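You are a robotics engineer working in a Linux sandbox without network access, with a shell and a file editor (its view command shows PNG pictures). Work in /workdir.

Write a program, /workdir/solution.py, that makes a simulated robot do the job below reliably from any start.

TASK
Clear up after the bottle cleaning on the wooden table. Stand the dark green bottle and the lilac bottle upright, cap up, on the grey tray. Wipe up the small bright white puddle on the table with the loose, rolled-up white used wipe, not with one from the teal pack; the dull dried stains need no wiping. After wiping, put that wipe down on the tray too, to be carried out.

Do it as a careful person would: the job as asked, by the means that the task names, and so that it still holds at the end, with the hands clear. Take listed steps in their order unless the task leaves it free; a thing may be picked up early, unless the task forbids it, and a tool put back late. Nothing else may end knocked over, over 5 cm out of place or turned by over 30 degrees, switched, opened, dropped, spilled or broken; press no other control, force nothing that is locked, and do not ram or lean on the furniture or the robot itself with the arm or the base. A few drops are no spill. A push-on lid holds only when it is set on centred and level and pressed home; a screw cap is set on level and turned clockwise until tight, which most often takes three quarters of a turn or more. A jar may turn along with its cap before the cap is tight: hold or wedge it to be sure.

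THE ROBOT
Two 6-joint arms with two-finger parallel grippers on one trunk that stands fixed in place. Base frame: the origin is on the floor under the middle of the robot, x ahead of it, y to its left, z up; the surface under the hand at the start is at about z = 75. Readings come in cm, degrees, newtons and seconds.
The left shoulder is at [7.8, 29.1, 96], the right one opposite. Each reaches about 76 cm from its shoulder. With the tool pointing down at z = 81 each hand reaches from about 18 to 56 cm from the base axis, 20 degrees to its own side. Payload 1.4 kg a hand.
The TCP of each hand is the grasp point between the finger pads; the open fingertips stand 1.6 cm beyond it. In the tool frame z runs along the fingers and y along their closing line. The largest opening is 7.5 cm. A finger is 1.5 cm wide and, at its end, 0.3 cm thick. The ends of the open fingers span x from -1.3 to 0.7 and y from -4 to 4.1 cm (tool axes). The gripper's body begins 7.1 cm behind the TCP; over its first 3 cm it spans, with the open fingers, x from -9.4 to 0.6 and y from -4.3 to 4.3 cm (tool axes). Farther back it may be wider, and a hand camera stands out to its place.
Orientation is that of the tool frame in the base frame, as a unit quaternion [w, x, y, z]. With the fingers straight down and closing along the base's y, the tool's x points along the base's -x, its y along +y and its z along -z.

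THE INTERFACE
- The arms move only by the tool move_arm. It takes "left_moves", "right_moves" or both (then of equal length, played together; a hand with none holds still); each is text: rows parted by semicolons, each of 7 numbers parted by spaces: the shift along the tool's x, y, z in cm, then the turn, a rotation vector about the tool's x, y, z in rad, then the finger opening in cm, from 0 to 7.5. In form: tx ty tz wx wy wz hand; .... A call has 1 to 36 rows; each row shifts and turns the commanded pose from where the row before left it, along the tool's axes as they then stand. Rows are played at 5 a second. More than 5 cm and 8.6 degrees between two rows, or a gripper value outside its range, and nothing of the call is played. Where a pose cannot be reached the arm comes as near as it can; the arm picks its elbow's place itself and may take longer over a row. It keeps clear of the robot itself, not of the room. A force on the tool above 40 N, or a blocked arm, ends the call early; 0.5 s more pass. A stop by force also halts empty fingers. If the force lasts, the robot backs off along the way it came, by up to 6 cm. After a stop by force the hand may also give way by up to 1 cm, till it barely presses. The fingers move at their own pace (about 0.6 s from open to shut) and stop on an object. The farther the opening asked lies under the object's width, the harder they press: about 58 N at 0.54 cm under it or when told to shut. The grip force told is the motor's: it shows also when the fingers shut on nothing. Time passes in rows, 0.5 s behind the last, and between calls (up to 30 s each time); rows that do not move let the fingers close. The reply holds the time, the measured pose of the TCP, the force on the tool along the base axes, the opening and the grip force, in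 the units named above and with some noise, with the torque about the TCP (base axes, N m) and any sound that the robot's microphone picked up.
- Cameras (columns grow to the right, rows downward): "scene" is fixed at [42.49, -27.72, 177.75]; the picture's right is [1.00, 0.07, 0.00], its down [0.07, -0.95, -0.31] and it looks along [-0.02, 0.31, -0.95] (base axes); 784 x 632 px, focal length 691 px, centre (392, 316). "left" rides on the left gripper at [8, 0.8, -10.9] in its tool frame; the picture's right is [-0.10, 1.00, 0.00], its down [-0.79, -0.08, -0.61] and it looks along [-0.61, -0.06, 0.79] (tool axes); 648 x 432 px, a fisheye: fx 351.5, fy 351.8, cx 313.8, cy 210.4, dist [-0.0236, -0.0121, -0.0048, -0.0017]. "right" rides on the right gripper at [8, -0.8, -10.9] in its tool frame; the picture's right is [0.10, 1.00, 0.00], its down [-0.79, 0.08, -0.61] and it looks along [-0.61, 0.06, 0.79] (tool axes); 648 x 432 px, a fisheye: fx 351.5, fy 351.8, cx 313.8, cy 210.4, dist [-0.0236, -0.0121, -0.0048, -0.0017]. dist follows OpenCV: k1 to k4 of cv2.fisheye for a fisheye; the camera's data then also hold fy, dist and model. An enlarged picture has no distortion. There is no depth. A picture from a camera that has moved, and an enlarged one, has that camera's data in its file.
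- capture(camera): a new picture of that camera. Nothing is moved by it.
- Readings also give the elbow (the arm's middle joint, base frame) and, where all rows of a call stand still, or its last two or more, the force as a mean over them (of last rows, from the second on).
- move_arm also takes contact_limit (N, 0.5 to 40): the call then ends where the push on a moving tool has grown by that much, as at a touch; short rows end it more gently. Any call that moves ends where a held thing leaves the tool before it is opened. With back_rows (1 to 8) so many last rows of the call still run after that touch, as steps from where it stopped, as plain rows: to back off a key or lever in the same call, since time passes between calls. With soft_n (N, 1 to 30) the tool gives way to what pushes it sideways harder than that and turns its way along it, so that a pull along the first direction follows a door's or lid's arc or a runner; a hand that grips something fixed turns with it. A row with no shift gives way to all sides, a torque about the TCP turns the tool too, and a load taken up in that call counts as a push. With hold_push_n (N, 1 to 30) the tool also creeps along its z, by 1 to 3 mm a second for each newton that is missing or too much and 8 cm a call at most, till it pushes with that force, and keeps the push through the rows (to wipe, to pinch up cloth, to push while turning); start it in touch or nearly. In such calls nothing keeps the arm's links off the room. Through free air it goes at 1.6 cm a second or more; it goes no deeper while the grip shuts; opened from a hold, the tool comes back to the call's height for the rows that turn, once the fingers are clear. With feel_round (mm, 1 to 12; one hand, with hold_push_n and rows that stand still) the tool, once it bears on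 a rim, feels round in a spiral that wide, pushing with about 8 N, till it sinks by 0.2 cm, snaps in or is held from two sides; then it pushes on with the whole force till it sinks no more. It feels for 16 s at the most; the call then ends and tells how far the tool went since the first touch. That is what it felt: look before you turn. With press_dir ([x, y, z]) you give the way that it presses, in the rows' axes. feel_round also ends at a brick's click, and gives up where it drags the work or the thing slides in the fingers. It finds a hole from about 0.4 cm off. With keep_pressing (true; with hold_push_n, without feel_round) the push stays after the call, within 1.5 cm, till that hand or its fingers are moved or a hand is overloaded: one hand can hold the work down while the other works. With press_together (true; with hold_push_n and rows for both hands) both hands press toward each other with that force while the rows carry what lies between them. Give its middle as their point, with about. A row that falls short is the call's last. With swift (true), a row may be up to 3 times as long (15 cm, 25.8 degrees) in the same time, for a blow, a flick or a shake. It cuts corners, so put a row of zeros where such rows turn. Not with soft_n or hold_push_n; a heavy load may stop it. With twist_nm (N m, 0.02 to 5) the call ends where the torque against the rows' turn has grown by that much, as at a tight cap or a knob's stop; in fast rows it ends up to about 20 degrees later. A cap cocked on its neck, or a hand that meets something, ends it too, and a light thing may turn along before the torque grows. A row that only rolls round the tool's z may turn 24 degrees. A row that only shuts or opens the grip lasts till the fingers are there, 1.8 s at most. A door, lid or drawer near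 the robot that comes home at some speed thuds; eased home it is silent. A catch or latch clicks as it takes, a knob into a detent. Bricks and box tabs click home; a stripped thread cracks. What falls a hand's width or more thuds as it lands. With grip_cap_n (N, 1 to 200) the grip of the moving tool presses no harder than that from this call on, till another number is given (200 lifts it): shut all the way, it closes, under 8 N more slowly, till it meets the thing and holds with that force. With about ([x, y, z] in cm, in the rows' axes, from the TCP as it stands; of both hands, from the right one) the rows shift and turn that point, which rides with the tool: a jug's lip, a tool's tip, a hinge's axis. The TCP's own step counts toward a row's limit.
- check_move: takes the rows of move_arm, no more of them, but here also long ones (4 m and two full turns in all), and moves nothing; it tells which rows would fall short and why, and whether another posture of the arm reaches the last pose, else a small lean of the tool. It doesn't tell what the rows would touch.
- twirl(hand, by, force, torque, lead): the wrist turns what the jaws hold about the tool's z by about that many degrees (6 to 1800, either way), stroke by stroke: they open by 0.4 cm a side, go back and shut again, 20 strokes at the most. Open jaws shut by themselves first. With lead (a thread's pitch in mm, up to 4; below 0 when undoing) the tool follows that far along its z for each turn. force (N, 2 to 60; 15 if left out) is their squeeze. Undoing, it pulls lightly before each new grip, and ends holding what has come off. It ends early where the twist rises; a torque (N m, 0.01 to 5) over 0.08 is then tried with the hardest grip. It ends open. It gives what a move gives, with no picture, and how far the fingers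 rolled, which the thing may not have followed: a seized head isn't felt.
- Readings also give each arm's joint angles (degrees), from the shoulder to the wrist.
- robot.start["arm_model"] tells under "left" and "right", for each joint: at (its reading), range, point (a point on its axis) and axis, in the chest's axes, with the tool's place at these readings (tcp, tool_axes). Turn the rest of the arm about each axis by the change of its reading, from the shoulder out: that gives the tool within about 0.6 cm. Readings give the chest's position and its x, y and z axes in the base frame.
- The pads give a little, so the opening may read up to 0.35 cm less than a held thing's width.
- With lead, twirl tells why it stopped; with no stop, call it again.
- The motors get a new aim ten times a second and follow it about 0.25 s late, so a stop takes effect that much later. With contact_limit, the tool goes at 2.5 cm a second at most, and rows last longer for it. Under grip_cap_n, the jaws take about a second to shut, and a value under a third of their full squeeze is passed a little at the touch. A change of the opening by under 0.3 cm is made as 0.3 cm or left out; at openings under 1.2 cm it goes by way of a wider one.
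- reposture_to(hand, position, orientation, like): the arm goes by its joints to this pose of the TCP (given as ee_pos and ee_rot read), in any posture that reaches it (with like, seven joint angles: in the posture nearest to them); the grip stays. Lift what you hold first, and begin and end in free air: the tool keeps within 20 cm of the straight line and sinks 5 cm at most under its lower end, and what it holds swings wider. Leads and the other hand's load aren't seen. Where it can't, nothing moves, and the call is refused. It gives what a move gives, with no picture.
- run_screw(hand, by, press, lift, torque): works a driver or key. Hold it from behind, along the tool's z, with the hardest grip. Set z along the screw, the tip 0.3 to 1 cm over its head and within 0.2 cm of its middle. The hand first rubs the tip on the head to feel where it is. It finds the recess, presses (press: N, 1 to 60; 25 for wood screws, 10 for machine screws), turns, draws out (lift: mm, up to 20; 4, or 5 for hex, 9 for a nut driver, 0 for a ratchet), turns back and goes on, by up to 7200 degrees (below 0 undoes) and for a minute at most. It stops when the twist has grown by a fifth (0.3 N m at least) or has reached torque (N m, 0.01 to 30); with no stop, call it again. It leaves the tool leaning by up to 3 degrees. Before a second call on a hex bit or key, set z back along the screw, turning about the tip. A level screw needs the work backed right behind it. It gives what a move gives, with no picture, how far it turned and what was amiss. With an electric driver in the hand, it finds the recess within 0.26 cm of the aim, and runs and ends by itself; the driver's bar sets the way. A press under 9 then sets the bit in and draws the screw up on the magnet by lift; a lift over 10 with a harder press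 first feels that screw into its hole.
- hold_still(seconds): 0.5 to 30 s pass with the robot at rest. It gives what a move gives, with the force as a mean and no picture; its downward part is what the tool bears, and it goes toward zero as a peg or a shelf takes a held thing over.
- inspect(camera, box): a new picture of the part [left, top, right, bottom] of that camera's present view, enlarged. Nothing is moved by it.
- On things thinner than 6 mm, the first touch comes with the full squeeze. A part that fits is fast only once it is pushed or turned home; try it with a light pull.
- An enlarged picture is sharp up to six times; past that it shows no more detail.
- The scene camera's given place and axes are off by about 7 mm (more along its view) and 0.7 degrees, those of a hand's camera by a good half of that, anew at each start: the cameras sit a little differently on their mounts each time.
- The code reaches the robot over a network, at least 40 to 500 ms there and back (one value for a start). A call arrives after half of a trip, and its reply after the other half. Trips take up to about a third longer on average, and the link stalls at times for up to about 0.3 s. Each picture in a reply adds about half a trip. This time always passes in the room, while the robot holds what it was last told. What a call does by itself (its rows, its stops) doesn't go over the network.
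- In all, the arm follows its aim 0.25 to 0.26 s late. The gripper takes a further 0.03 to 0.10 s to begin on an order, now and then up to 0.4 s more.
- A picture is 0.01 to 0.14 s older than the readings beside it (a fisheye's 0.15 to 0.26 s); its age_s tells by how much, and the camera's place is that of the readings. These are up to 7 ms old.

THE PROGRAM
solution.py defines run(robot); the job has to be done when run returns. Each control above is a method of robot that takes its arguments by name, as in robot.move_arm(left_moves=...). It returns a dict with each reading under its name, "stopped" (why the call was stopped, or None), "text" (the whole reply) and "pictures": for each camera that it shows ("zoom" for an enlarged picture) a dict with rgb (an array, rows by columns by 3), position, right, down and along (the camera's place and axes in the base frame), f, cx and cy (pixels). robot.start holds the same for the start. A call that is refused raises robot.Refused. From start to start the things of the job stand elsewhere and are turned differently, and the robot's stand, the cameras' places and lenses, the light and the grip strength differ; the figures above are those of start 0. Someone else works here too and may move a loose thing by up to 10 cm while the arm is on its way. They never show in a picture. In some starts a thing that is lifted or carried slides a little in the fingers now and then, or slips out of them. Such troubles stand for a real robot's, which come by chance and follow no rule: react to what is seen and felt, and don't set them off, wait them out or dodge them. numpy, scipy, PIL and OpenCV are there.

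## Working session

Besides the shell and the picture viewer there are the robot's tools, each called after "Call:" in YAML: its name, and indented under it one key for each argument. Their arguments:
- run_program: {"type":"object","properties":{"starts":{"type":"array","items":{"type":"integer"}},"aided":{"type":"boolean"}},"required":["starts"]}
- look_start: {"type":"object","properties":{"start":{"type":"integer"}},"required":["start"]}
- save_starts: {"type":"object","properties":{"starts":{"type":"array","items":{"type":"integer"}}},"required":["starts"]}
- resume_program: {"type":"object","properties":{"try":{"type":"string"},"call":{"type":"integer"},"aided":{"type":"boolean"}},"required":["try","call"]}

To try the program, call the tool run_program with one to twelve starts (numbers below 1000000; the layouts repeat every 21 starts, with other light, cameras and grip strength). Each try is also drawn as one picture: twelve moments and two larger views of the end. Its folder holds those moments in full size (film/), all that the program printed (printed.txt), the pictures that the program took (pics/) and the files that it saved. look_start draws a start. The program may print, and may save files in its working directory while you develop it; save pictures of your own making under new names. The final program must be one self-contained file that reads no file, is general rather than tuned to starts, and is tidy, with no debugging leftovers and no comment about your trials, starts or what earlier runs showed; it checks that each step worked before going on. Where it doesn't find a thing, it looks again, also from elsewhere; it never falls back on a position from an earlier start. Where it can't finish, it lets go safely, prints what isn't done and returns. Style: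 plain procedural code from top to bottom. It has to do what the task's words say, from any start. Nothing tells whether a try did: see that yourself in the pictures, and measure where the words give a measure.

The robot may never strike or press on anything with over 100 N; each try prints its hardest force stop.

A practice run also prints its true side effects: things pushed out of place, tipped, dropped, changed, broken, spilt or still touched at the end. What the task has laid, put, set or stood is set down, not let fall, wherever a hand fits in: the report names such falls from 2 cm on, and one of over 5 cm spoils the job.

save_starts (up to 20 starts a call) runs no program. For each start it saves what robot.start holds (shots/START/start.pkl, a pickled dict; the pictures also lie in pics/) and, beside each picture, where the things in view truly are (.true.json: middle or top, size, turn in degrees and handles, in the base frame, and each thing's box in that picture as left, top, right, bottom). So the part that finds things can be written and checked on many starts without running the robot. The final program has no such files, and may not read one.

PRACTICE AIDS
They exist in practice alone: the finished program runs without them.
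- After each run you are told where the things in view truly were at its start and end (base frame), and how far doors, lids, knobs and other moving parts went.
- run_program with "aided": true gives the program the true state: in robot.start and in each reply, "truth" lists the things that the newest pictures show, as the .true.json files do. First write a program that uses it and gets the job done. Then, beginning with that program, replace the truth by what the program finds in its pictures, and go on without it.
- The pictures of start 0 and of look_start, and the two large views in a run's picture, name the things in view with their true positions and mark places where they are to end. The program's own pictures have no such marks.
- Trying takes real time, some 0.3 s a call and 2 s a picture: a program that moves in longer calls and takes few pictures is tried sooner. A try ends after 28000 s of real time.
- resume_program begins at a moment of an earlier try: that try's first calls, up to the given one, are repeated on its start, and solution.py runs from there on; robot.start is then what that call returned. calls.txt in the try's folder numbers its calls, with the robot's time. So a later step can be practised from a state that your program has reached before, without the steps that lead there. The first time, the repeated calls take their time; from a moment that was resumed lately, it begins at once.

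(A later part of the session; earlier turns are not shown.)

Call:
run_program:
  starts: [45,93,54,56,52,65,55,67,48,50,49,64]
  aided: true

```text
start 45: the program ran to its end; ended at 362 s after 225 calls; force stops 0; side effects: none; picture: runs/023_start45/film.png
truly, at the start (base frame, cm): dark green bottle middle [57.3, 24.1, 77.0], turned 166.0 degrees; tray top [41.9, -7.1, 75.4], turned 166.0 degrees; lilac bottle middle [47.8, 39.8, 82.3], turned -69.0 degrees; used wet wipe middle [32.0, 30.2, 75.9], its own corners [[27.1, 31.9, 76.6], [28.8, 30.8, 76.5], [29.5, 32.0, 75.1], [27.2, 33.1, 75.4]], 11% lying open; lilac bottle's flip lid middle [47.8, 39.8, 89.9], turned to -0.0 degrees (shut 0.0, open 150.0); bottle tray middle [41.9, -7.1, 76.1], turned 166.0 degrees; dark green bottle's flip lid middle [59.4, 32.1, 77.0], turned to -0.0 degrees (shut 0.0, open 150.0)
truly, at the end (base frame, cm): dark green bottle middle [53.4, -10.3, 83.4], turned 59.0 degrees; tray top [41.9, -7.1, 75.4], turned 166.0 degrees; lilac bottle middle [32.5, -11.4, 82.7], turned -163.0 degrees; used wet wipe middle [35.3, 1.5, 76.5], its own corners [[30.2, 2.2, 77.0], [31.8, 1.7, 76.1], [32.9, 2.4, 75.4], [30.4, 1.2, 76.0]], 11% lying open; lilac bottle's flip lid middle [32.5, -11.4, 90.3], turned to -0.0 degrees (shut 0.0, open 150.0); small trash bin middle [53.0, -40.0, 83.1], turned -60.0 degrees
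truly, parts that move: lilac bottle's flip lid turns from 0 (shut) to 150 (open) degrees: -0 at the start, -0 to -0 on the way, -0 at the end; dark green bottle's flip lid turns from 0 (shut) to 150 (open) degrees: -0 at the start, -0 to -0 on the way, -0 at the end; dark red bottle's flip lid turns from 0 (shut) to 150 (open) degrees: -0 at the start, -0 to -0 on the way, -0 at the end; white bottle's flip lid turns from 0 (shut) to 150 (open) degrees: -0 at the start, -0 to -0 on the way, -0 at the end; beige bottle's flip lid turns from 0 (shut) to 150 (open) degrees: -0 at the start, -0 to -0 on the way, -0 at the end
Trouble: what the hand held has slipped out
The job is done.

start 93: the program ran to its end; ended at 331 s after 235 calls; force stops 0; side effects: none; picture: runs/023_start93/film.png
truly, at the start (base frame, cm): dark green bottle middle [57.3, 14.1, 77.0], turned 166.0 degrees; tray top [51.5, -20.9, 75.4], turned 179.0 degrees; lilac bottle middle [47.0, 15.0, 82.3], turned 150.0 degrees; used wet wipe middle [32.0, 20.2, 75.9], its own corners [[27.1, 21.9, 76.6], [28.8, 20.8, 76.5], [29.5, 22.0, 75.1], [27.2, 23.1, 75.4]], 11% lying open; lilac bottle's flip lid middle [47.0, 15.0, 89.9], turned to -0.0 degrees (shut 0.0, open 150.0); bottle tray middle [51.5, -20.9, 76.1], turned 179.0 degrees; dark green bottle's flip lid middle [59.4, 22.1, 77.0], turned to -0.0 degrees (shut 0.0, open 150.0)
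truly, at the end (base frame, cm): dark green bottle middle [57.6, -18.3, 83.4], turned 67.0 degrees; tray top [51.5, -20.9, 75.4], turned 179.0 degrees; lilac bottle middle [37.3, -26.0, 82.7], turned 30.0 degrees; used wet wipe middle [39.4, -15.8, 76.4], its own corners [[35.4, -19.3, 76.2], [36.9, -18.1, 75.8], [39.8, -19.7, 75.4], [36.7, -19.8, 76.2]], 16% lying open; lilac bottle's flip lid middle [37.3, -26.0, 90.3], turned to -0.0 degrees (shut 0.0, open 150.0); small trash bin middle [53.0, -50.0, 83.1], turned -60.0 degrees; dark green bottle's flip lid middle [57.6, -18.3, 91.6], turned to -0.0 degrees (shut 0.0, open 150.0)
truly, parts that move: lilac bottle's flip lid turns from 0 (shut) to 150 (open) degrees: -0 at the start, -0 to -0 on the way, -0 at the end; dark green bottle's flip lid turns from 0 (shut) to 150 (open) degrees: -0 at the start, -0 to -0 on the way, -0 at the end; dark red bottle's flip lid turns from 0 (shut) to 150 (open) degrees: -0 at the start, -0 to -0 on the way, -0 at the end; white bottle's flip lid turns from 0 (shut) to 150 (open) degrees: -0 at the start, -0 to -0 on the way, -0 at the end; beige bottle's flip lid turns from 0 (shut) to 150 (open) degrees: -0 at the start, -0 to -0 on the way, -0 at the end
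Trouble: what the hand held has slipped out
The job is done.

start 54: the program ran to its end; ended at 350 s after 219 calls; force stops 0; side effects: none; picture: runs/023_start54/film.png
truly, at the start (base frame, cm): dark green bottle middle [57.3, 14.1, 77.0], turned 166.0 degrees; tray top [44.4, -18.5, 75.4], turned 178.0 degrees; lilac bottle middle [43.9, 37.7, 82.3], turned -114.0 degrees; used wet wipe middle [32.0, 20.2, 75.9], its own corners [[27.1, 21.9, 76.6], [28.8, 20.8, 76.5], [29.5, 22.0, 75.1], [27.2, 23.1, 75.4]], 11% lying open; lilac bottle's flip lid middle [43.9, 37.7, 89.9], turned to -0.0 degrees (shut 0.0, open 150.0); bottle tray middle [44.4, -18.5, 76.1], turned 178.0 degrees; dark green bottle's flip lid middle [59.4, 22.1, 77.0], turned to -0.0 degrees (shut 0.0, open 150.0); dark red bottle's flip lid middle [68.6, 37.5, 91.2], turned to -0.0 degrees (shut 0.0, open 150.0); dark red bottle middle [68.6, 37.5, 83.0], turned -14.0 degrees
truly, at the end (base frame, cm): dark green bottle middle [42.0, -24.6, 83.4], turned 45.0 degrees; tray top [44.4, -18.5, 75.4], turned 178.0 degrees; lilac bottle middle [50.7, -13.7, 82.7], turned -136.0 degrees; used wet wipe middle [37.1, -14.1, 76.3], its own corners [[41.6, -11.6, 76.2], [39.8, -12.4, 76.1], [36.9, -9.3, 75.9], [40.9, -11.1, 75.5]], 19% lying open; dark green bottle's flip lid middle [42.0, -24.6, 91.6], turned to -0.0 degrees (shut 0.0, open 150.0); small trash bin middle [53.0, -50.0, 83.1], turned -60.0 degrees; lilac bottle's flip lid middle [50.7, -13.7, 90.3], turned to -0.0 degrees (shut 0.0, open 150.0); bottle tray middle [44.4, -18.5, 76.1], turned 178.0 degrees
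truly, parts that move: lilac bottle's flip lid turns from 0 (shut) to 150 (open) degrees: -0 at the start, -0 to -0 on the way, -0 at the end; dark green bottle's flip lid turns from 0 (shut) to 150 (open) degrees: -0 at the start, -0 to -0 on the way, -0 at the end; dark red bottle's flip lid turns from 0 (shut) to 150 (open) degrees: -0 at the start, -0 to -0 on the way, -0 at the end; white bottle's flip lid turns from 0 (shut) to 150 (open) degrees: -0 at the start, -0 to -0 on the way, -0 at the end
Trouble: what the hand held has slipped out
The job is done.

start 56: the program ran to its end; ended at 370 s after 249 calls; force stops 0; side effects: none; picture: runs/023_start56/film.png
truly, at the start (base frame, cm): dark green bottle middle [57.3, 24.1, 77.0], turned 166.0 degrees; tray top [42.4, -6.2, 75.4], turned -10.0 degrees; lilac bottle middle [42.8, 33.6, 82.3], turned -51.0 degrees; used wet wipe middle [32.0, 30.2, 75.9], its own corners [[27.1, 31.9, 76.6], [28.8, 30.8, 76.5], [29.5, 32.0, 75.1], [27.2, 33.1, 75.4]], 11% lying open; lilac bottle's flip lid middle [42.8, 33.6, 89.9], turned to -0.0 degrees (shut 0.0, open 150.0); bottle tray middle [42.4, -6.2, 76.1], turned -10.0 degrees; dark green bottle's flip lid middle [59.4, 32.1, 77.0], turned to -0.0 degrees (shut 0.0, open 150.0); dark red bottle's flip lid middle [68.6, 47.5, 91.2], turned to -0.0 degrees (shut 0.0, open 150.0); dark red bottle middle [68.6, 47.5, 83.0], turned -14.0 degrees
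truly, at the end (base frame, cm): dark green bottle middle [53.8, -5.5, 83.4], turned 76.0 degrees; tray top [42.4, -6.2, 75.4], turned -10.0 degrees; lilac bottle middle [33.5, -11.0, 82.7], turned -163.0 degrees; used wet wipe middle [37.0, 1.3, 76.3], its own corners [[31.9, 2.6, 77.1], [33.9, 1.9, 76.6], [33.9, -0.9, 76.1], [32.2, 1.1, 76.0]], 14% lying open; lilac bottle's flip lid middle [33.5, -11.0, 90.3], turned to -0.0 degrees (shut 0.0, open 150.0); small trash bin middle [53.0, -40.0, 83.1], turned -60.0 degrees
truly, parts that move: lilac bottle's flip lid turns from 0 (shut) to 150 (open) degrees: -0 at the start, -0 to -0 on the way, -0 at the end; dark green bottle's flip lid turns from 0 (shut) to 150 (open) degrees: -0 at the start, -0 to -0 on the way, -0 at the end; dark red bottle's flip lid turns from 0 (shut) to 150 (open) degrees: -0 at the start, -0 to -0 on the way, -0 at the end; white bottle's flip lid turns from 0 (shut) to 150 (open) degrees: -0 at the start, -0 to -0 on the way, -0 at the end; beige bottle's flip lid turns from 0 (shut) to 150 (open) degrees: -0 at the start, -0 to -0 on the way, -0 at the end
Trouble: what the hand held has slipped out
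The job is done.

start 52: the program ran to its end; ended at 512 s after 293 calls; force stops 0; side effects: none; picture: runs/023_start52/film.png
truly, at the start (base frame, cm): dark green bottle middle [57.3, 14.1, 77.0], turned 166.0 degrees; tray top [40.0, -20.0, 75.4], turned 0.0 degrees; lilac bottle middle [46.4, 33.6, 82.3], turned -160.0 degrees; used wet wipe middle [32.0, 20.2, 75.9], its own corners [[27.1, 21.9, 76.6], [28.8, 20.8, 76.5], [29.5, 22.0, 75.1], [27.2, 23.1, 75.4]], 11% lying open; lilac bottle's flip lid middle [46.4, 33.6, 89.9], turned to -0.0 degrees (shut 0.0, open 150.0); bottle tray middle [40.0, -20.0, 76.1], turned 0.0 degrees; dark green bottle's flip lid middle [59.4, 22.1, 77.0], turned to -0.0 degrees (shut 0.0, open 150.0); dark red bottle's flip lid middle [68.6, 37.5, 91.2], turned to -0.0 degrees (shut 0.0, open 150.0); dark red bottle middle [68.6, 37.5, 83.0], turned -14.0 degrees
truly, at the end (base frame, cm): dark green bottle middle [51.2, -23.3, 83.4], turned 59.0 degrees; tray top [40.0, -20.0, 75.4], turned 0.0 degrees; lilac bottle middle [31.6, -25.6, 82.7], turned -166.0 degrees; used wet wipe middle [35.3, -13.1, 76.0], its own corners [[40.0, -14.6, 75.5], [38.2, -14.1, 76.0], [39.1, -12.5, 75.7], [41.0, -13.1, 75.4]], 21% lying open; lilac bottle's flip lid middle [31.6, -25.6, 90.3], turned to -0.0 degrees (shut 0.0, open 150.0); dark green bottle's flip lid middle [51.2, -23.3, 91.6], turned to -0.0 degrees (shut 0.0, open 150.0); small trash bin middle [53.0, -50.0, 83.1], turned -60.0 degrees; bottle tray middle [40.0, -20.0, 76.1], turned 0.0 degrees
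truly, parts that move: lilac bottle's flip lid turns from 0 (shut) to 150 (open) degrees: -0 at the start, -0 to -0 on the way, -0 at the end; dark green bottle's flip lid turns from 0 (shut) to 150 (open) degrees: -0 at the start, -0 to -0 on the way, -0 at the end; dark red bottle's flip lid turns from 0 (shut) to 150 (open) degrees: -0 at the start, -0 to -0 on the way, -0 at the end; white bottle's flip lid turns from 0 (shut) to 150 (open) degrees: -0 at the start, -0 to -0 on the way, -0 at the end; beige bottle's flip lid turns from 0 (shut) to 150 (open) degrees: -0 at the start, -0 to -0 on the way, -0 at the end
Trouble: what the hand held has slipped out
Trouble: the wipe is not between the fingers
Trouble: the wipe is not between the fingers
The job is done.

start 65: the program ran to its end; ended at 398 s after 253 calls; force stops 0; side effects: none; picture: runs/023_start65/film.png
truly, at the start (base frame, cm): dark green bottle middle [57.3, 14.1, 77.0], turned 166.0 degrees; tray top [40.0, -20.0, 75.4], turned 0.0 degrees; lilac bottle middle [45.5, 31.6, 82.3], turned 177.0 degrees; used wet wipe middle [32.0, 20.2, 75.9], its own corners [[27.1, 21.9, 76.6], [28.8, 20.8, 76.5], [29.5, 22.0, 75.1], [27.2, 23.1, 75.4]], 11% lying open; lilac bottle's flip lid middle [45.5, 31.6, 89.9], turned to -0.0 degrees (shut 0.0, open 150.0); bottle tray middle [40.0, -20.0, 76.1], turned 0.0 degrees; dark green bottle's flip lid middle [59.4, 22.1, 77.0], turned to -0.0 degrees (shut 0.0, open 150.0); dark red bottle's flip lid middle [68.6, 37.5, 91.2], turned to -0.0 degrees (shut 0.0, open 150.0); dark red bottle middle [68.6, 37.5, 83.0], turned -14.0 degrees
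truly, at the end (base frame, cm): dark green bottle middle [54.7, -12.6, 83.4], turned 34.0 degrees; tray top [40.0, -20.0, 75.4], turned 0.0 degrees; lilac bottle middle [39.5, -16.8, 82.7], turned 36.0 degrees; used wet wipe middle [32.5, -17.9, 76.2], its own corners [[36.4, -15.0, 76.7], [35.2, -16.4, 75.6], [32.9, -14.1, 75.4], [35.1, -13.6, 75.4]], 21% lying open; lilac bottle's flip lid middle [39.5, -16.9, 90.3], turned to -0.0 degrees (shut 0.0, open 150.0); small trash bin middle [53.0, -50.0, 83.1], turned -60.0 degrees; bottle tray middle [40.0, -20.0, 76.1], turned 0.0 degrees; dark green bottle's flip lid middle [54.7, -12.6, 91.6], turned to -0.0 degrees (shut 0.0, open 150.0)
truly, parts that move: lilac bottle's flip lid turns from 0 (shut) to 150 (open) degrees: -0 at the start, -0 to -0 on the way, -0 at the end; dark green bottle's flip lid turns from 0 (shut) to 150 (open) degrees: -0 at the start, -0 to -0 on the way, -0 at the end; dark red bottle's flip lid turns from 0 (shut) to 150 (open) degrees: -0 at the start, -0 to -0 on the way, -0 at the end; white bottle's flip lid turns from 0 (shut) to 150 (open) degrees: -0 at the start, -0 to -0 on the way, -0 at the end
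Trouble: what the hand held has slipped out
The job is done.

start 55: the program ran to its end; ended at 421 s after 232 calls; force stops 0; side effects: none; picture: runs/023_start55/film.png
truly, at the start (base frame, cm): dark green bottle middle [57.3, 14.1, 77.0], turned 166.0 degrees; tray top [46.8, -13.8, 75.4], turned 4.0 degrees; lilac bottle middle [52.4, 36.4, 82.3], turned -136.0 degrees; used wet wipe middle [32.0, 20.2, 75.9], its own corners [[27.1, 21.9, 76.6], [28.8, 20.8, 76.5], [29.5, 22.0, 75.1], [27.2, 23.1, 75.4]], 11% lying open; lilac bottle's flip lid middle [52.4, 36.4, 89.9], turned to -0.0 degrees (shut 0.0, open 150.0); bottle tray middle [46.8, -13.8, 76.1], turned 4.0 degrees; dark green bottle's flip lid middle [59.4, 22.1, 77.0], turned to -0.0 degrees (shut 0.0, open 150.0); dark red bottle's flip lid middle [68.6, 37.5, 91.2], turned to -0.0 degrees (shut 0.0, open 150.0); dark red bottle middle [68.6, 37.5, 83.0], turned -14.0 degrees
truly, at the end (base frame, cm): dark green bottle middle [33.8, -24.0, 83.4], turned 4.0 degrees; tray top [46.8, -13.8, 75.4], turned 4.0 degrees; lilac bottle middle [50.1, -18.3, 82.7], turned -146.0 degrees; used wet wipe middle [36.8, -13.0, 76.2], its own corners [[32.9, -16.0, 77.0], [34.7, -15.2, 76.6], [35.7, -15.4, 77.4], [33.6, -16.8, 75.7]], 18% lying open; dark green bottle's flip lid middle [33.8, -24.0, 91.6], turned to -0.0 degrees (shut 0.0, open 150.0); lilac bottle's flip lid middle [50.1, -18.3, 90.3], turned to -0.0 degrees (shut 0.0, open 150.0); small trash bin middle [53.0, -50.0, 83.1], turned -60.0 degrees
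truly, parts that move: lilac bottle's flip lid turns from 0 (shut) to 150 (open) degrees: -0 at the start, -0 to -0 on the way, -0 at the end; dark green bottle's flip lid turns from 0 (shut) to 150 (open) degrees: -0 at the start, -0 to -0 on the way, -0 at the end; dark red bottle's flip lid turns from 0 (shut) to 150 (open) degrees: -0 at the start, -0 to -0 on the way, -0 at the end; white bottle's flip lid turns from 0 (shut) to 150 (open) degrees: -0 at the start, -0 to -0 on the way, -0 at the end; beige bottle's flip lid turns from 0 (shut) to 150 (open) degrees: -0 at the start, -0 to -0 on the way, -0 at the end
Trouble: what the hand held has slipped out
The job is done.

start 67: the program ran to its end; ended at 528 s after 289 calls; force stops 0; side effects: none; picture: runs/023_start67/film.png
truly, at the start (base frame, cm): dark green bottle middle [57.3, 14.1, 77.0], turned 166.0 degrees; tray top [40.0, -20.0, 75.4], turned 0.0 degrees; lilac bottle middle [45.7, 12.6, 82.3], turned -87.0 degrees; used wet wipe middle [32.0, 20.2, 75.9], its own corners [[27.1, 21.9, 76.6], [28.8, 20.8, 76.5], [29.5, 22.0, 75.1], [27.2, 23.1, 75.4]], 11% lying open; bottle tray middle [40.0, -20.0, 76.1], turned 0.0 degrees; lilac bottle's flip lid middle [45.7, 12.6, 89.9], turned to -0.0 degrees (shut 0.0, open 150.0)
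truly, at the end (base frame, cm): dark green bottle middle [35.1, -26.3, 83.4], turned 30.0 degrees; tray top [40.0, -20.0, 75.4], turned 0.0 degrees; lilac bottle middle [43.4, -15.0, 82.7], turned -146.0 degrees; used wet wipe middle [32.6, -11.7, 76.2], its own corners [[37.5, -10.0, 76.1], [36.0, -11.2, 75.9], [34.1, -9.2, 75.5], [36.2, -8.4, 75.4]], 16% lying open; dark green bottle's flip lid middle [35.1, -26.3, 91.6], turned to -0.0 degrees (shut 0.0, open 150.0); lilac bottle's flip lid middle [43.4, -15.0, 90.3], turned to -0.0 degrees (shut 0.0, open 150.0); small trash bin middle [53.0, -50.0, 83.1], turned -60.0 degrees; bottle tray middle [40.0, -20.0, 76.1], turned 0.0 degrees
truly, parts that move: lilac bottle's flip lid turns from 0 (shut) to 150 (open) degrees: -0 at the start, -0 to -0 on the way, -0 at the end; dark green bottle's flip lid turns from 0 (shut) to 150 (open) degrees: -0 at the start, -0 to -0 on the way, -0 at the end; dark red bottle's flip lid turns from 0 (shut) to 150 (open) degrees: -0 at the start, -0 to -0 on the way, -0 at the end; white bottle's flip lid turns from 0 (shut) to 150 (open) degrees: -0 at the start, -0 to -0 on the way, -0 at the end
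Trouble: what the hand held has slipped out
Trouble: the wipe is not between the fingers
Trouble: the wipe is not between the fingers
The job is done.

start 48: the program ran to its end; ended at 361 s after 222 calls; force stops 0; side effects: none; picture: runs/023_start48/film.png
truly, at the start (base frame, cm): dark green bottle middle [57.3, 14.1, 77.0], turned 166.0 degrees; tray top [40.0, -20.0, 75.4], turned 0.0 degrees; lilac bottle middle [39.2, 34.5, 82.3], turned -55.0 degrees; used wet wipe middle [32.0, 20.2, 75.9], its own corners [[27.1, 21.9, 76.6], [28.8, 20.8, 76.5], [29.5, 22.0, 75.1], [27.2, 23.1, 75.4]], 11% lying open; lilac bottle's flip lid middle [39.2, 34.5, 89.9], turned to -0.0 degrees (shut 0.0, open 150.0); bottle tray middle [40.0, -20.0, 76.1], turned 0.0 degrees; dark green bottle's flip lid middle [59.4, 22.1, 77.0], turned to -0.0 degrees (shut 0.0, open 150.0)
truly, at the end (base frame, cm): dark green bottle middle [29.6, -28.8, 83.4], turned 2.0 degrees; tray top [40.0, -20.0, 75.4], turned 0.0 degrees; lilac bottle middle [43.5, -15.1, 82.7], turned -141.0 degrees; used wet wipe middle [33.9, -14.0, 76.5], its own corners [[37.9, -10.9, 76.5], [36.3, -12.1, 75.9], [36.4, -12.4, 75.4], [38.7, -11.2, 75.4]], 11% lying open; dark green bottle's flip lid middle [29.6, -28.8, 91.6], turned to -0.0 degrees (shut 0.0, open 150.0); lilac bottle's flip lid middle [43.5, -15.1, 90.3], turned to -0.0 degrees (shut 0.0, open 150.0); small trash bin middle [53.0, -50.0, 83.1], turned -60.0 degrees; bottle tray middle [40.0, -20.0, 76.1], turned 0.0 degrees
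truly, parts that move: lilac bottle's flip lid turns from 0 (shut) to 150 (open) degrees: -0 at the start, -0 to -0 on the way, -0 at the end; dark green bottle's flip lid turns from 0 (shut) to 150 (open) degrees: -0 at the start, -0 to -0 on the way, -0 at the end; dark red bottle's flip lid turns from 0 (shut) to 150 (open) degrees: -0 at the start, -0 to -0 on the way, -0 at the end; white bottle's flip lid turns from 0 (shut) to 150 (open) degrees: -0 at the start, -0 to -0 on the way, -0 at the end
Trouble: what the hand held has slipped out
The job is done.

start 50: the program ran to its end; ended at 368 s after 248 calls; force stops 0; side effects: none; picture: runs/023_start50/film.png
truly, at the start (base frame, cm): dark green bottle middle [57.3, 14.1, 77.0], turned 166.0 degrees; tray top [40.0, -20.0, 75.4], turned 0.0 degrees; lilac bottle middle [39.5, 32.6, 82.3], turned 66.0 degrees; used wet wipe middle [32.0, 20.2, 75.9], its own corners [[27.1, 21.9, 76.6], [28.8, 20.8, 76.5], [29.5, 22.0, 75.1], [27.2, 23.1, 75.4]], 11% lying open; lilac bottle's flip lid middle [39.5, 32.6, 89.9], turned to -0.0 degrees (shut 0.0, open 150.0); bottle tray middle [40.0, -20.0, 76.1], turned 0.0 degrees; dark green bottle's flip lid middle [59.4, 22.1, 77.0], turned to -0.0 degrees (shut 0.0, open 150.0); dark red bottle's flip lid middle [68.6, 37.5, 91.2], turned to -0.0 degrees (shut 0.0, open 150.0); dark red bottle middle [68.6, 37.5, 83.0], turned -14.0 degrees
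truly, at the end (base frame, cm): dark green bottle middle [27.2, -28.9, 83.4], turned -16.0 degrees; tray top [40.0, -20.0, 75.4], turned 0.0 degrees; lilac bottle middle [39.5, 32.6, 82.3], turned 66.0 degrees; used wet wipe middle [33.3, -18.0, 76.0], its own corners [[27.8, -19.1, 75.5], [29.2, -17.8, 75.6], [31.9, -21.0, 75.4], [29.9, -22.0, 75.9]], 23% lying open; dark green bottle's flip lid middle [27.2, -28.9, 91.6], turned to -0.0 degrees (shut 0.0, open 150.0); lilac bottle's flip lid middle [39.5, 32.6, 89.9], turned to -0.0 degrees (shut 0.0, open 150.0); small trash bin middle [53.0, -50.0, 83.1], turned -60.0 degrees; bottle tray middle [40.0, -20.0, 76.1], turned 0.0 degrees
truly, parts that move: lilac bottle's flip lid turns from 0 (shut) to 150 (open) degrees: -0 at the start, -0 to -0 on the way, -0 at the end; dark green bottle's flip lid turns from 0 (shut) to 150 (open) degrees: -0 at the start, -0 to -0 on the way, -0 at the end; dark red bottle's flip lid turns from 0 (shut) to 150 (open) degrees: -0 at the start, -0 to -0 on the way, -0 at the end; white bottle's flip lid turns from 0 (shut) to 150 (open) degrees: -0 at the start, -0 to -0 on the way, -0 at the end
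Trouble: no grasp is found for the lilac bottle
Trouble: no grasp is found for the lilac bottle
Trouble: no grasp is found for the lilac bottle
Trouble: no grasp is found for the lilac bottle
Trouble: no grasp is found for the lilac bottle
Trouble: no grasp is found for the lilac bottle
Trouble: what the hand held has slipped out
Trouble: the wipe is not between the fingers
Trouble: the wipe is not between the fingers
Not done: the lilac bottle does not stand on the tray.

start 49: the program ran to its end; ended at 368 s after 238 calls; force stops 0; side effects: none; picture: runs/023_start49/film.png
truly, at the start (base frame, cm): dark green bottle middle [57.3, 14.1, 77.0], turned 166.0 degrees; tray top [44.6, -16.0, 75.4], turned -8.0 degrees; lilac bottle middle [42.4, 31.9, 82.3], turned -7.0 degrees; used wet wipe middle [32.0, 20.2, 75.9], its own corners [[27.1, 21.9, 76.6], [28.8, 20.8, 76.5], [29.5, 22.0, 75.1], [27.2, 23.1, 75.4]], 11% lying open; lilac bottle's flip lid middle [42.4, 31.9, 89.9], turned to -0.0 degrees (shut 0.0, open 150.0); bottle tray middle [44.6, -16.0, 76.1], turned -8.0 degrees; dark green bottle's flip lid middle [59.4, 22.1, 77.0], turned to -0.0 degrees (shut 0.0, open 150.0); dark red bottle's flip lid middle [68.6, 37.5, 91.2], turned to -0.0 degrees (shut 0.0, open 150.0); dark red bottle middle [68.6, 37.5, 83.0], turned -14.0 degrees
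truly, at the end (base frame, cm): dark green bottle middle [44.4, -22.1, 83.4], turned 47.0 degrees; tray top [44.6, -16.0, 75.4], turned -8.0 degrees; lilac bottle middle [48.6, -8.7, 82.7], turned -153.0 degrees; used wet wipe middle [38.3, -11.6, 76.1], its own corners [[42.9, -9.4, 76.2], [42.0, -11.1, 75.6], [38.4, -7.0, 75.4], [40.7, -5.8, 75.4]], 27% lying open; dark green bottle's flip lid middle [44.4, -22.1, 91.6], turned to -0.0 degrees (shut 0.0, open 150.0); small trash bin middle [53.0, -50.0, 83.1], turned -60.0 degrees; lilac bottle's flip lid middle [48.6, -8.7, 90.3], turned to -0.0 degrees (shut 0.0, open 150.0); bottle tray middle [44.6, -16.0, 76.1], turned -8.0 degrees
truly, parts that move: lilac bottle's flip lid turns from 0 (shut) to 150 (open) degrees: -0 at the start, -0 to -0 on the way, -0 at the end; dark green bottle's flip lid turns from 0 (shut) to 150 (open) degrees: -0 at the start, -0 to -0 on the way, -0 at the end; dark red bottle's flip lid turns from 0 (shut) to 150 (open) degrees: -0 at the start, -0 to -0 on the way, -0 at the end; white bottle's flip lid turns from 0 (shut) to 150 (open) degrees: -0 at the start, -0 to -0 on the way, -0 at the end
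Trouble: what the hand held has slipped out
The job is done.

start 64: the program ran to its end; ended at 260 s after 187 calls; force stops 0; side effects: none; picture: runs/023_start64/film.png
truly, at the start (base frame, cm): dark green bottle middle [57.3, 19.1, 77.0], turned 166.0 degrees; tray top [42.3, -8.3, 75.4], turned 177.0 degrees; lilac bottle middle [41.8, 27.7, 82.3], turned 165.0 degrees; used wet wipe middle [32.0, 25.2, 75.9], its own corners [[27.1, 26.9, 76.6], [28.8, 25.8, 76.5], [29.5, 27.0, 75.1], [27.2, 28.1, 75.4]], 11% lying open; lilac bottle's flip lid middle [41.8, 27.7, 89.9], turned to -0.0 degrees (shut 0.0, open 150.0); bottle tray middle [42.3, -8.3, 76.1], turned 177.0 degrees; dark green bottle's flip lid middle [59.4, 27.1, 77.0], turned to -0.0 degrees (shut 0.0, open 150.0); dark red bottle's flip lid middle [68.6, 42.5, 91.2], turned to -0.0 degrees (shut 0.0, open 150.0); dark red bottle middle [68.6, 42.5, 83.0], turned -14.0 degrees
truly, at the end (base frame, cm): dark green bottle middle [30.4, -16.6, 83.4], turned -1.0 degrees; tray top [42.3, -8.3, 75.4], turned 177.0 degrees; lilac bottle middle [45.2, -3.7, 82.7], turned 165.0 degrees; used wet wipe middle [33.6, 4.0, 76.5], its own corners [[29.8, 0.7, 76.6], [31.6, 1.5, 76.2], [33.5, 0.2, 75.4], [30.5, 0.1, 75.9]], 15% lying open; dark green bottle's flip lid middle [30.4, -16.6, 91.6], turned to -0.0 degrees (shut 0.0, open 150.0); small trash bin middle [53.0, -45.0, 83.1], turned -60.0 degrees
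truly, parts that move: lilac bottle's flip lid turns from 0 (shut) to 150 (open) degrees: -0 at the start, -0 to -0 on the way, -0 at the end; dark green bottle's flip lid turns from 0 (shut) to 150 (open) degrees: -0 at the start, -0 to -0 on the way, -0 at the end; dark red bottle's flip lid turns from 0 (shut) to 150 (open) degrees: -0 at the start, -0 to -0 on the way, -0 at the end; white bottle's flip lid turns from 0 (shut) to 150 (open) degrees: -0 at the start, -0 to -0 on the way, -0 at the end
Trouble: what the hand held has slipped out
The job is done.
```

```bash
cd /workdir; grep -v "^ *#" runs/023_start50/log.txt | cut -c1-200 | head -60; for s in 52 67 50; do echo == $s; grep -E "SLIP|find_wipe|not between|TRUE" runs/023_start$s/log.txt | tail -14| cut -c1-200;  grep -B3 "not between" runs/023_start$s/log.txt | cut -c1-100; done
```

```text
 > calibrate
  CASE {'at': 'lift', 'done': False, 'rubs': 0}
 CAL 7 base [ 0.3   0.98  0.49  0.18 -0.65  0.02] off [-0.58  0.99 -0.31  0.66 -1.11 -0.72] lens [ 0.68  0.22  0.23 -0.31 -0.43  1.14]
 > survey
  = find_tray P[ 39.81 -19.48   0.  ] z[0. 0. 1.] y[-0.  1.  0.] (0.1s)
  = find_bottle green P[54.55  7.13 76.99] z[0.26 0.97 0.  ] y[-0.97  0.26  0.  ] (0.3s)
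  = find_bottle lilac P[38.12 33.61 75.  ] z[0. 0. 1.] y[0.32 0.95 0.  ] (0.3s)
  = find_wipe [30.71 21.17 76.2 ] 11.8x2.8 yaw 162 (0.1s)
  = find_puddle [34.1  10.85 75.  ] 4.7x3.8 yaw -163 (0.1s)
 TRUE [('dark gree', [57.3, 14.1, 77.0], 90), ('lilac bot', [39.5, 32.6, 82.3], 0), ('used wet ', [32.0, 20.2, 75.9], None)]
 = plan_bottle_move green P[0. 0. 9.] z[ 0.92 -0.2  -0.34] y[0.21 0.98 0.  ] None (0.4s)
 > travel
  = keep_up False (0.2s)
 = last_look green P[54.56  6.78 76.99] z[0.24 0.97 0.  ] y[-0.97  0.24  0.  ] (6.2s)
 > pick_bottle green
  > creep
  > creep
  > touch_down
 > stand_bottle green
  = fit_held green P[-1.34  0.28  9.03] z[ 0.92 -0.19 -0.35] y[0.2  0.98 0.  ] (0.8s)
  HELD green change [ 0.01  0.01 -0.05  0.38 -0.1   0.07] mid [55.47 14.62 82.81] tilt 89.6 true ([56.4, 14.2, 82.6], 90)
  = keep_up False (0.1s)
  > travel
  = fit_held green P[-1.42  0.3   9.11] z[ 0.9  -0.19 -0.38] y[0.2  0.98 0.  ] (0.8s)
  HELD green change [-0.19 -0.38 -0.02 -1.93  0.97 -0.01] mid [ 25.42 -27.05  90.56] tilt 1.9 true ([26.7, -26.9, 90.0], 3)
  = keep_up False (0.1s)
  > touch_down
  = fit_held green P[-1.43  0.3   9.11] z[ 0.9  -0.19 -0.39] y[0.2  0.98 0.  ] (0.9s)
  HELD green change [-0.01 -0.02 -0.   -0.09  0.05 -0.  ] mid [ 25.93 -28.63  83.96] tilt 2.4 true ([27.3, -28.5, 83.5], 3)
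  > release
  > creep
 > survey
  > travel
  = find_tray P[ 39.84 -19.45   0.  ] z[0. 0. 1.] y[-0.  1.  0.] (0.1s)
   = find_bottle green P[ 26.24 -28.28  75.4 ] z[0. 0. 1.] y[-0.76  0.65  0.  ] (0.3s)
  = follow_bottle green P[ 26.24 -28.28  75.4 ] z[0. 0. 1.] y[-0.76  0.65  0.  ] (0.3s)
   = find_bottle lilac P[38.1  33.62 75.  ] z[0. 0. 1.] y[0.32 0.95 0.  ] (0.3s)
  = follow_bottle lilac P[38.1  33.62 75.  ] z[0. 0. 1.] y[0.32 0.95 0.  ] (0.3s)
  = find_wipe [30.68 21.18 76.2 ] 11.8x2.8 yaw 162 (0.1s)
 TRUE [('dark gree', [27.2, -28.9, 83.4], 0), ('lilac bot', [39.5, 32.6, 82.3], 0), ('used wet ', [32.0, 20.2, 75.9], None)]
 = plan_bottle_move None (0.2s)
 > let_go
 > survey
  > travel
  = find_tray P[ 39.86 -19.38   0.  ] z[0. 0. 1.] y[0. 1. 0.] (0.1s)
   = find_bottle green P[ 26.3  -28.27  75.4 ] z[0. 0. 1.] y[-0.75  0.66  0.  ] (0.3s)
  = follow_bottle green P[ 26.3  -28.27  75.4 ] z[0. 0. 1.] y[-0.75  0.66  0.  ] (0.3s)
   = find_bottle lilac P[38.17 33.6  75.  ] z[0. 0. 1.] y[0.34 0.94 0.  ] (0.3s)
  = follow_bottle lilac P[38.17 33.6  75.  ] z[0. 0. 1.] y[0.34 0.94 0.  ] (0.3s)
  = find_wipe [30.69 21.18 76.2 ] 11.8x2.8 yaw 162 (0.1s)
 TRUE [('dark gree', [27.2, -28.9, 83.4], 0), ('lilac bot', [39.5, 32.6, 82.3], 0), ('used wet ', [32.0, 20.2, 75.9], None)]
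 = plan_bottle_move None (0.2s)
 > let_go
 > survey
  > travel
  = find_tray P[ 39.84 -19.46   0.  ] z[0. 0. 1.] y[-0.  1.  0.] (0.1s)
   = find_bottle green P[ 26.29 -28.29  75.4 ] z[0. 0. 1.] y[-0.75  0.66  0.  ] (0.3s)
  = follow_bottle green P[ 26.29 -28.29  75.4 ] z[0. 0. 1.] y[-0.75  0.66  0.  ] (0.3s)
   = find_bottle lilac P[38.22 33.6  75.  ] z[0. 0. 1.] y[0.34 0.94 0.  ] (0.3s)
  = follow_bottle lilac P[38.22 33.6  75.  ] z[0. 0. 1.] y[0.34 0.94 0.  ] (0.3s)
== 52
  = find_wipe [35.71  6.33 76.2 ] 8.9x7.0 yaw -153 (0.1s)
  !! pick_wipe the wipe is not between the fingers
  = find_wipe [35.08  5.27 76.2 ] 9.8x4.3 yaw 176 (0.1s)
 TRUE [('dark gree', [51.2, -23.3, 83.4], 0), ('lilac bot', [31.6, -25.6, 82.7], 0), ('used wet ', [35.5, 6.1, 75.5], None)]
 = find_wipe [35.08  5.27 76.2 ] 9.8x4.3 yaw 176 (0.1s)
  = find_wipe [35.18  5.54 76.2 ] 9.6x4.3 yaw 177 (0.1s)
  !! pick_wipe the wipe is not between the fingers
  = find_wipe [34.99  5.24 76.2 ] 9.8x4.4 yaw 177 (0.1s)
 TRUE [('dark gree', [51.2, -23.3, 83.4], 0), ('lilac bot', [31.6, -25.6, 82.7], 0), ('used wet ', [35.4, 6.1, 75.5], None)]
 = find_wipe [34.99  5.24 76.2 ] 9.8x4.4 yaw 177 (0.1s)
  = find_wipe [34.93  5.42 76.2 ] 9.7x4.4 yaw 179 (0.1s)
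  = find_wipe [ 35.14 -14.    76.2 ] 10.2x6.9 yaw 175 (0.1s)
 TRUE [('dark gree', [51.2, -23.3, 83.4], 0), ('lilac bot', [31.6, -25.6, 82.7], 0), ('used wet ', [35.3, -13.1, 76.0], None)]
 = find_wipe [ 35.14 -14.    76.2 ] 10.2x6.9 yaw 175 (0.1s)
  #192 t304 n1 [35.58  6.48 77.71] F [ 2.3 -1.7 -0.8] w 4.99 
  #193 t306 n1 [35.57  6.48 77.69] F [ 1.1  0.1 -0.8] w 4.99 
  #194 t309 n3 [35.61  6.5  77.74] F [-0.5  0.1 -0.5] w 0.0 
  !! pick_wipe the wipe is not between the fingers
--
  #222 t357 n1 [35.2   5.58 77.42] F [-0.7  0.7 -0.6] w 4.99 
  #223 t358 n1 [35.29  5.49 77.43] F [-1.9  1.3  0. ] w 4.99 
  #224 t362 n3 [35.41  5.38 77.44] F [0.8 0.3 0.3] w 0.18 
  !! pick_wipe the wipe is not between the fingers
== 67
  = find_wipe [34.11  8.74 76.2 ] 9.6x5.6 yaw 105 (0.1s)
  !! pick_wipe the wipe is not between the fingers
  = find_wipe [34.18  8.72 76.2 ] 10.0x4.1 yaw 110 (0.1s)
 TRUE [('dark gree', [35.1, -26.3, 83.4], 0), ('lilac bot', [43.4, -15.0, 82.7], 0), ('used wet ', [33.4, 8.1, 75.6], None)]
 = find_wipe [34.18  8.72 76.2 ] 10.0x4.1 yaw 110 (0.1s)
  = find_wipe [33.93  8.52 76.2 ] 9.8x4.1 yaw 109 (0.1s)
  !! pick_wipe the wipe is not between the fingers
  = find_wipe [34.11  8.76 76.2 ] 9.8x4.3 yaw 110 (0.1s)
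 TRUE [('dark gree', [35.1, -26.3, 83.4], 0), ('lilac bot', [43.4, -15.0, 82.7], 0), ('used wet ', [33.3, 8.1, 75.5], None)]
 = find_wipe [34.11  8.76 76.2 ] 9.8x4.3 yaw 110 (0.1s)
  = find_wipe [33.78  8.44 76.2 ] 9.8x4.2 yaw 110 (0.1s)
  = find_wipe [ 32.79 -11.3   76.2 ] 10.4x5.4 yaw -169 (0.1s)
 TRUE [('dark gree', [35.1, -26.3, 83.4], 0), ('lilac bot', [43.4, -15.0, 82.7], 0), ('used wet ', [32.6, -11.7, 76.2], None)]
 = find_wipe [ 32.79 -11.3   76.2 ] 10.4x5.4 yaw -169 (0.1s)
  #193 t322 n1 [34.07  8.73 77.84] F [ 0.2 -0.1 -2.3] w 5.0 
  #194 t323 n1 [34.09  8.64 77.87] F [-2.2  2.4 -1.1] w 5.0 
  #195 t326 n3 [34.25  8.56 78.04] F [ 2.2 -2.7  0.6] w 0.17 
  !! pick_wipe the wipe is not between the fingers
--
  #221 t374 n1 [34.3   7.23 77.86] F [ 0.7 -1.3 -2.1] w 4.97 
  #222 t375 n1 [34.43  7.18 78.02] F [ 1.4 -0.2 -2. ] w 4.97 
  #223 t379 n3 [34.71  6.93 78.15] F [ 1.4 -1.1  1.1] w 0.15 
  !! pick_wipe the wipe is not between the fingers
== 50
  = find_wipe [33.59 15.57 76.2 ] 12.2x6.4 yaw 114 (0.1s)
  !! pick_wipe the wipe is not between the fingers
  = find_wipe [34.07 15.92 76.2 ] 14.1x6.5 yaw 128 (0.1s)
 TRUE [('dark gree', [27.2, -28.9, 83.4], 0), ('lilac bot', [39.5, 32.6, 82.3], 0), ('used wet ', [34.2, 16.7, 75.6], None)]
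 = find_wipe [34.07 15.92 76.2 ] 14.1x6.5 yaw 128 (0.1s)
  = find_wipe [33.37 15.73 76.2 ] 12.2x6.2 yaw 115 (0.1s)
  !! pick_wipe the wipe is not between the fingers
  = find_wipe [34.03 16.57 76.2 ] 13.8x5.7 yaw 136 (0.1s)
 TRUE [('dark gree', [27.2, -28.9, 83.4], 0), ('lilac bot', [39.5, 32.6, 82.3], 0), ('used wet ', [34.1, 16.7, 75.6], None)]
 = find_wipe [34.03 16.57 76.2 ] 13.8x5.7 yaw 136 (0.1s)
  = find_wipe [33.21 16.41 76.2 ] 11.9x5.3 yaw 126 (0.1s)
  = find_wipe [ 31.93 -18.33  76.2 ] 13.9x6.3 yaw -153 (0.1s)
 TRUE [('dark gree', [27.2, -28.9, 83.4], 0), ('lilac bot', [39.5, 32.6, 82.3], 0), ('used wet ', [33.3, -18.0, 76.0], None)]
 = find_wipe [ 31.93 -18.33  76.2 ] 13.9x6.3 yaw -153 (0.1s)
  #151 t194 n1 [33.51 15.75 78.19] F [ 1.2 -0.3 -0.1] w 4.96 
  #152 t194 n1 [33.67 15.78 78.29] F [-1.5  0.6 -2. ] w 4.96 
  #153 t197 n3 [33.7  15.75 78.28] F [ 0.5 -0.9  0.3] w 0.0 
  !! pick_wipe the wipe is not between the fingers
--
  #177 t232 n1 [33.19 15.97 78.21] F [ 4.9 -2.9 -2.4] w 4.95 
  #178 t233 n1 [33.27 15.96 78.25] F [ 3.4 -2.8 -1.8] w 4.95 
  #179 t236 n3 [33.3  15.92 78.26] F [ 3.  -1.6 -0.1] w 0.0 
  !! pick_wipe the wipe is not between the fingers
```

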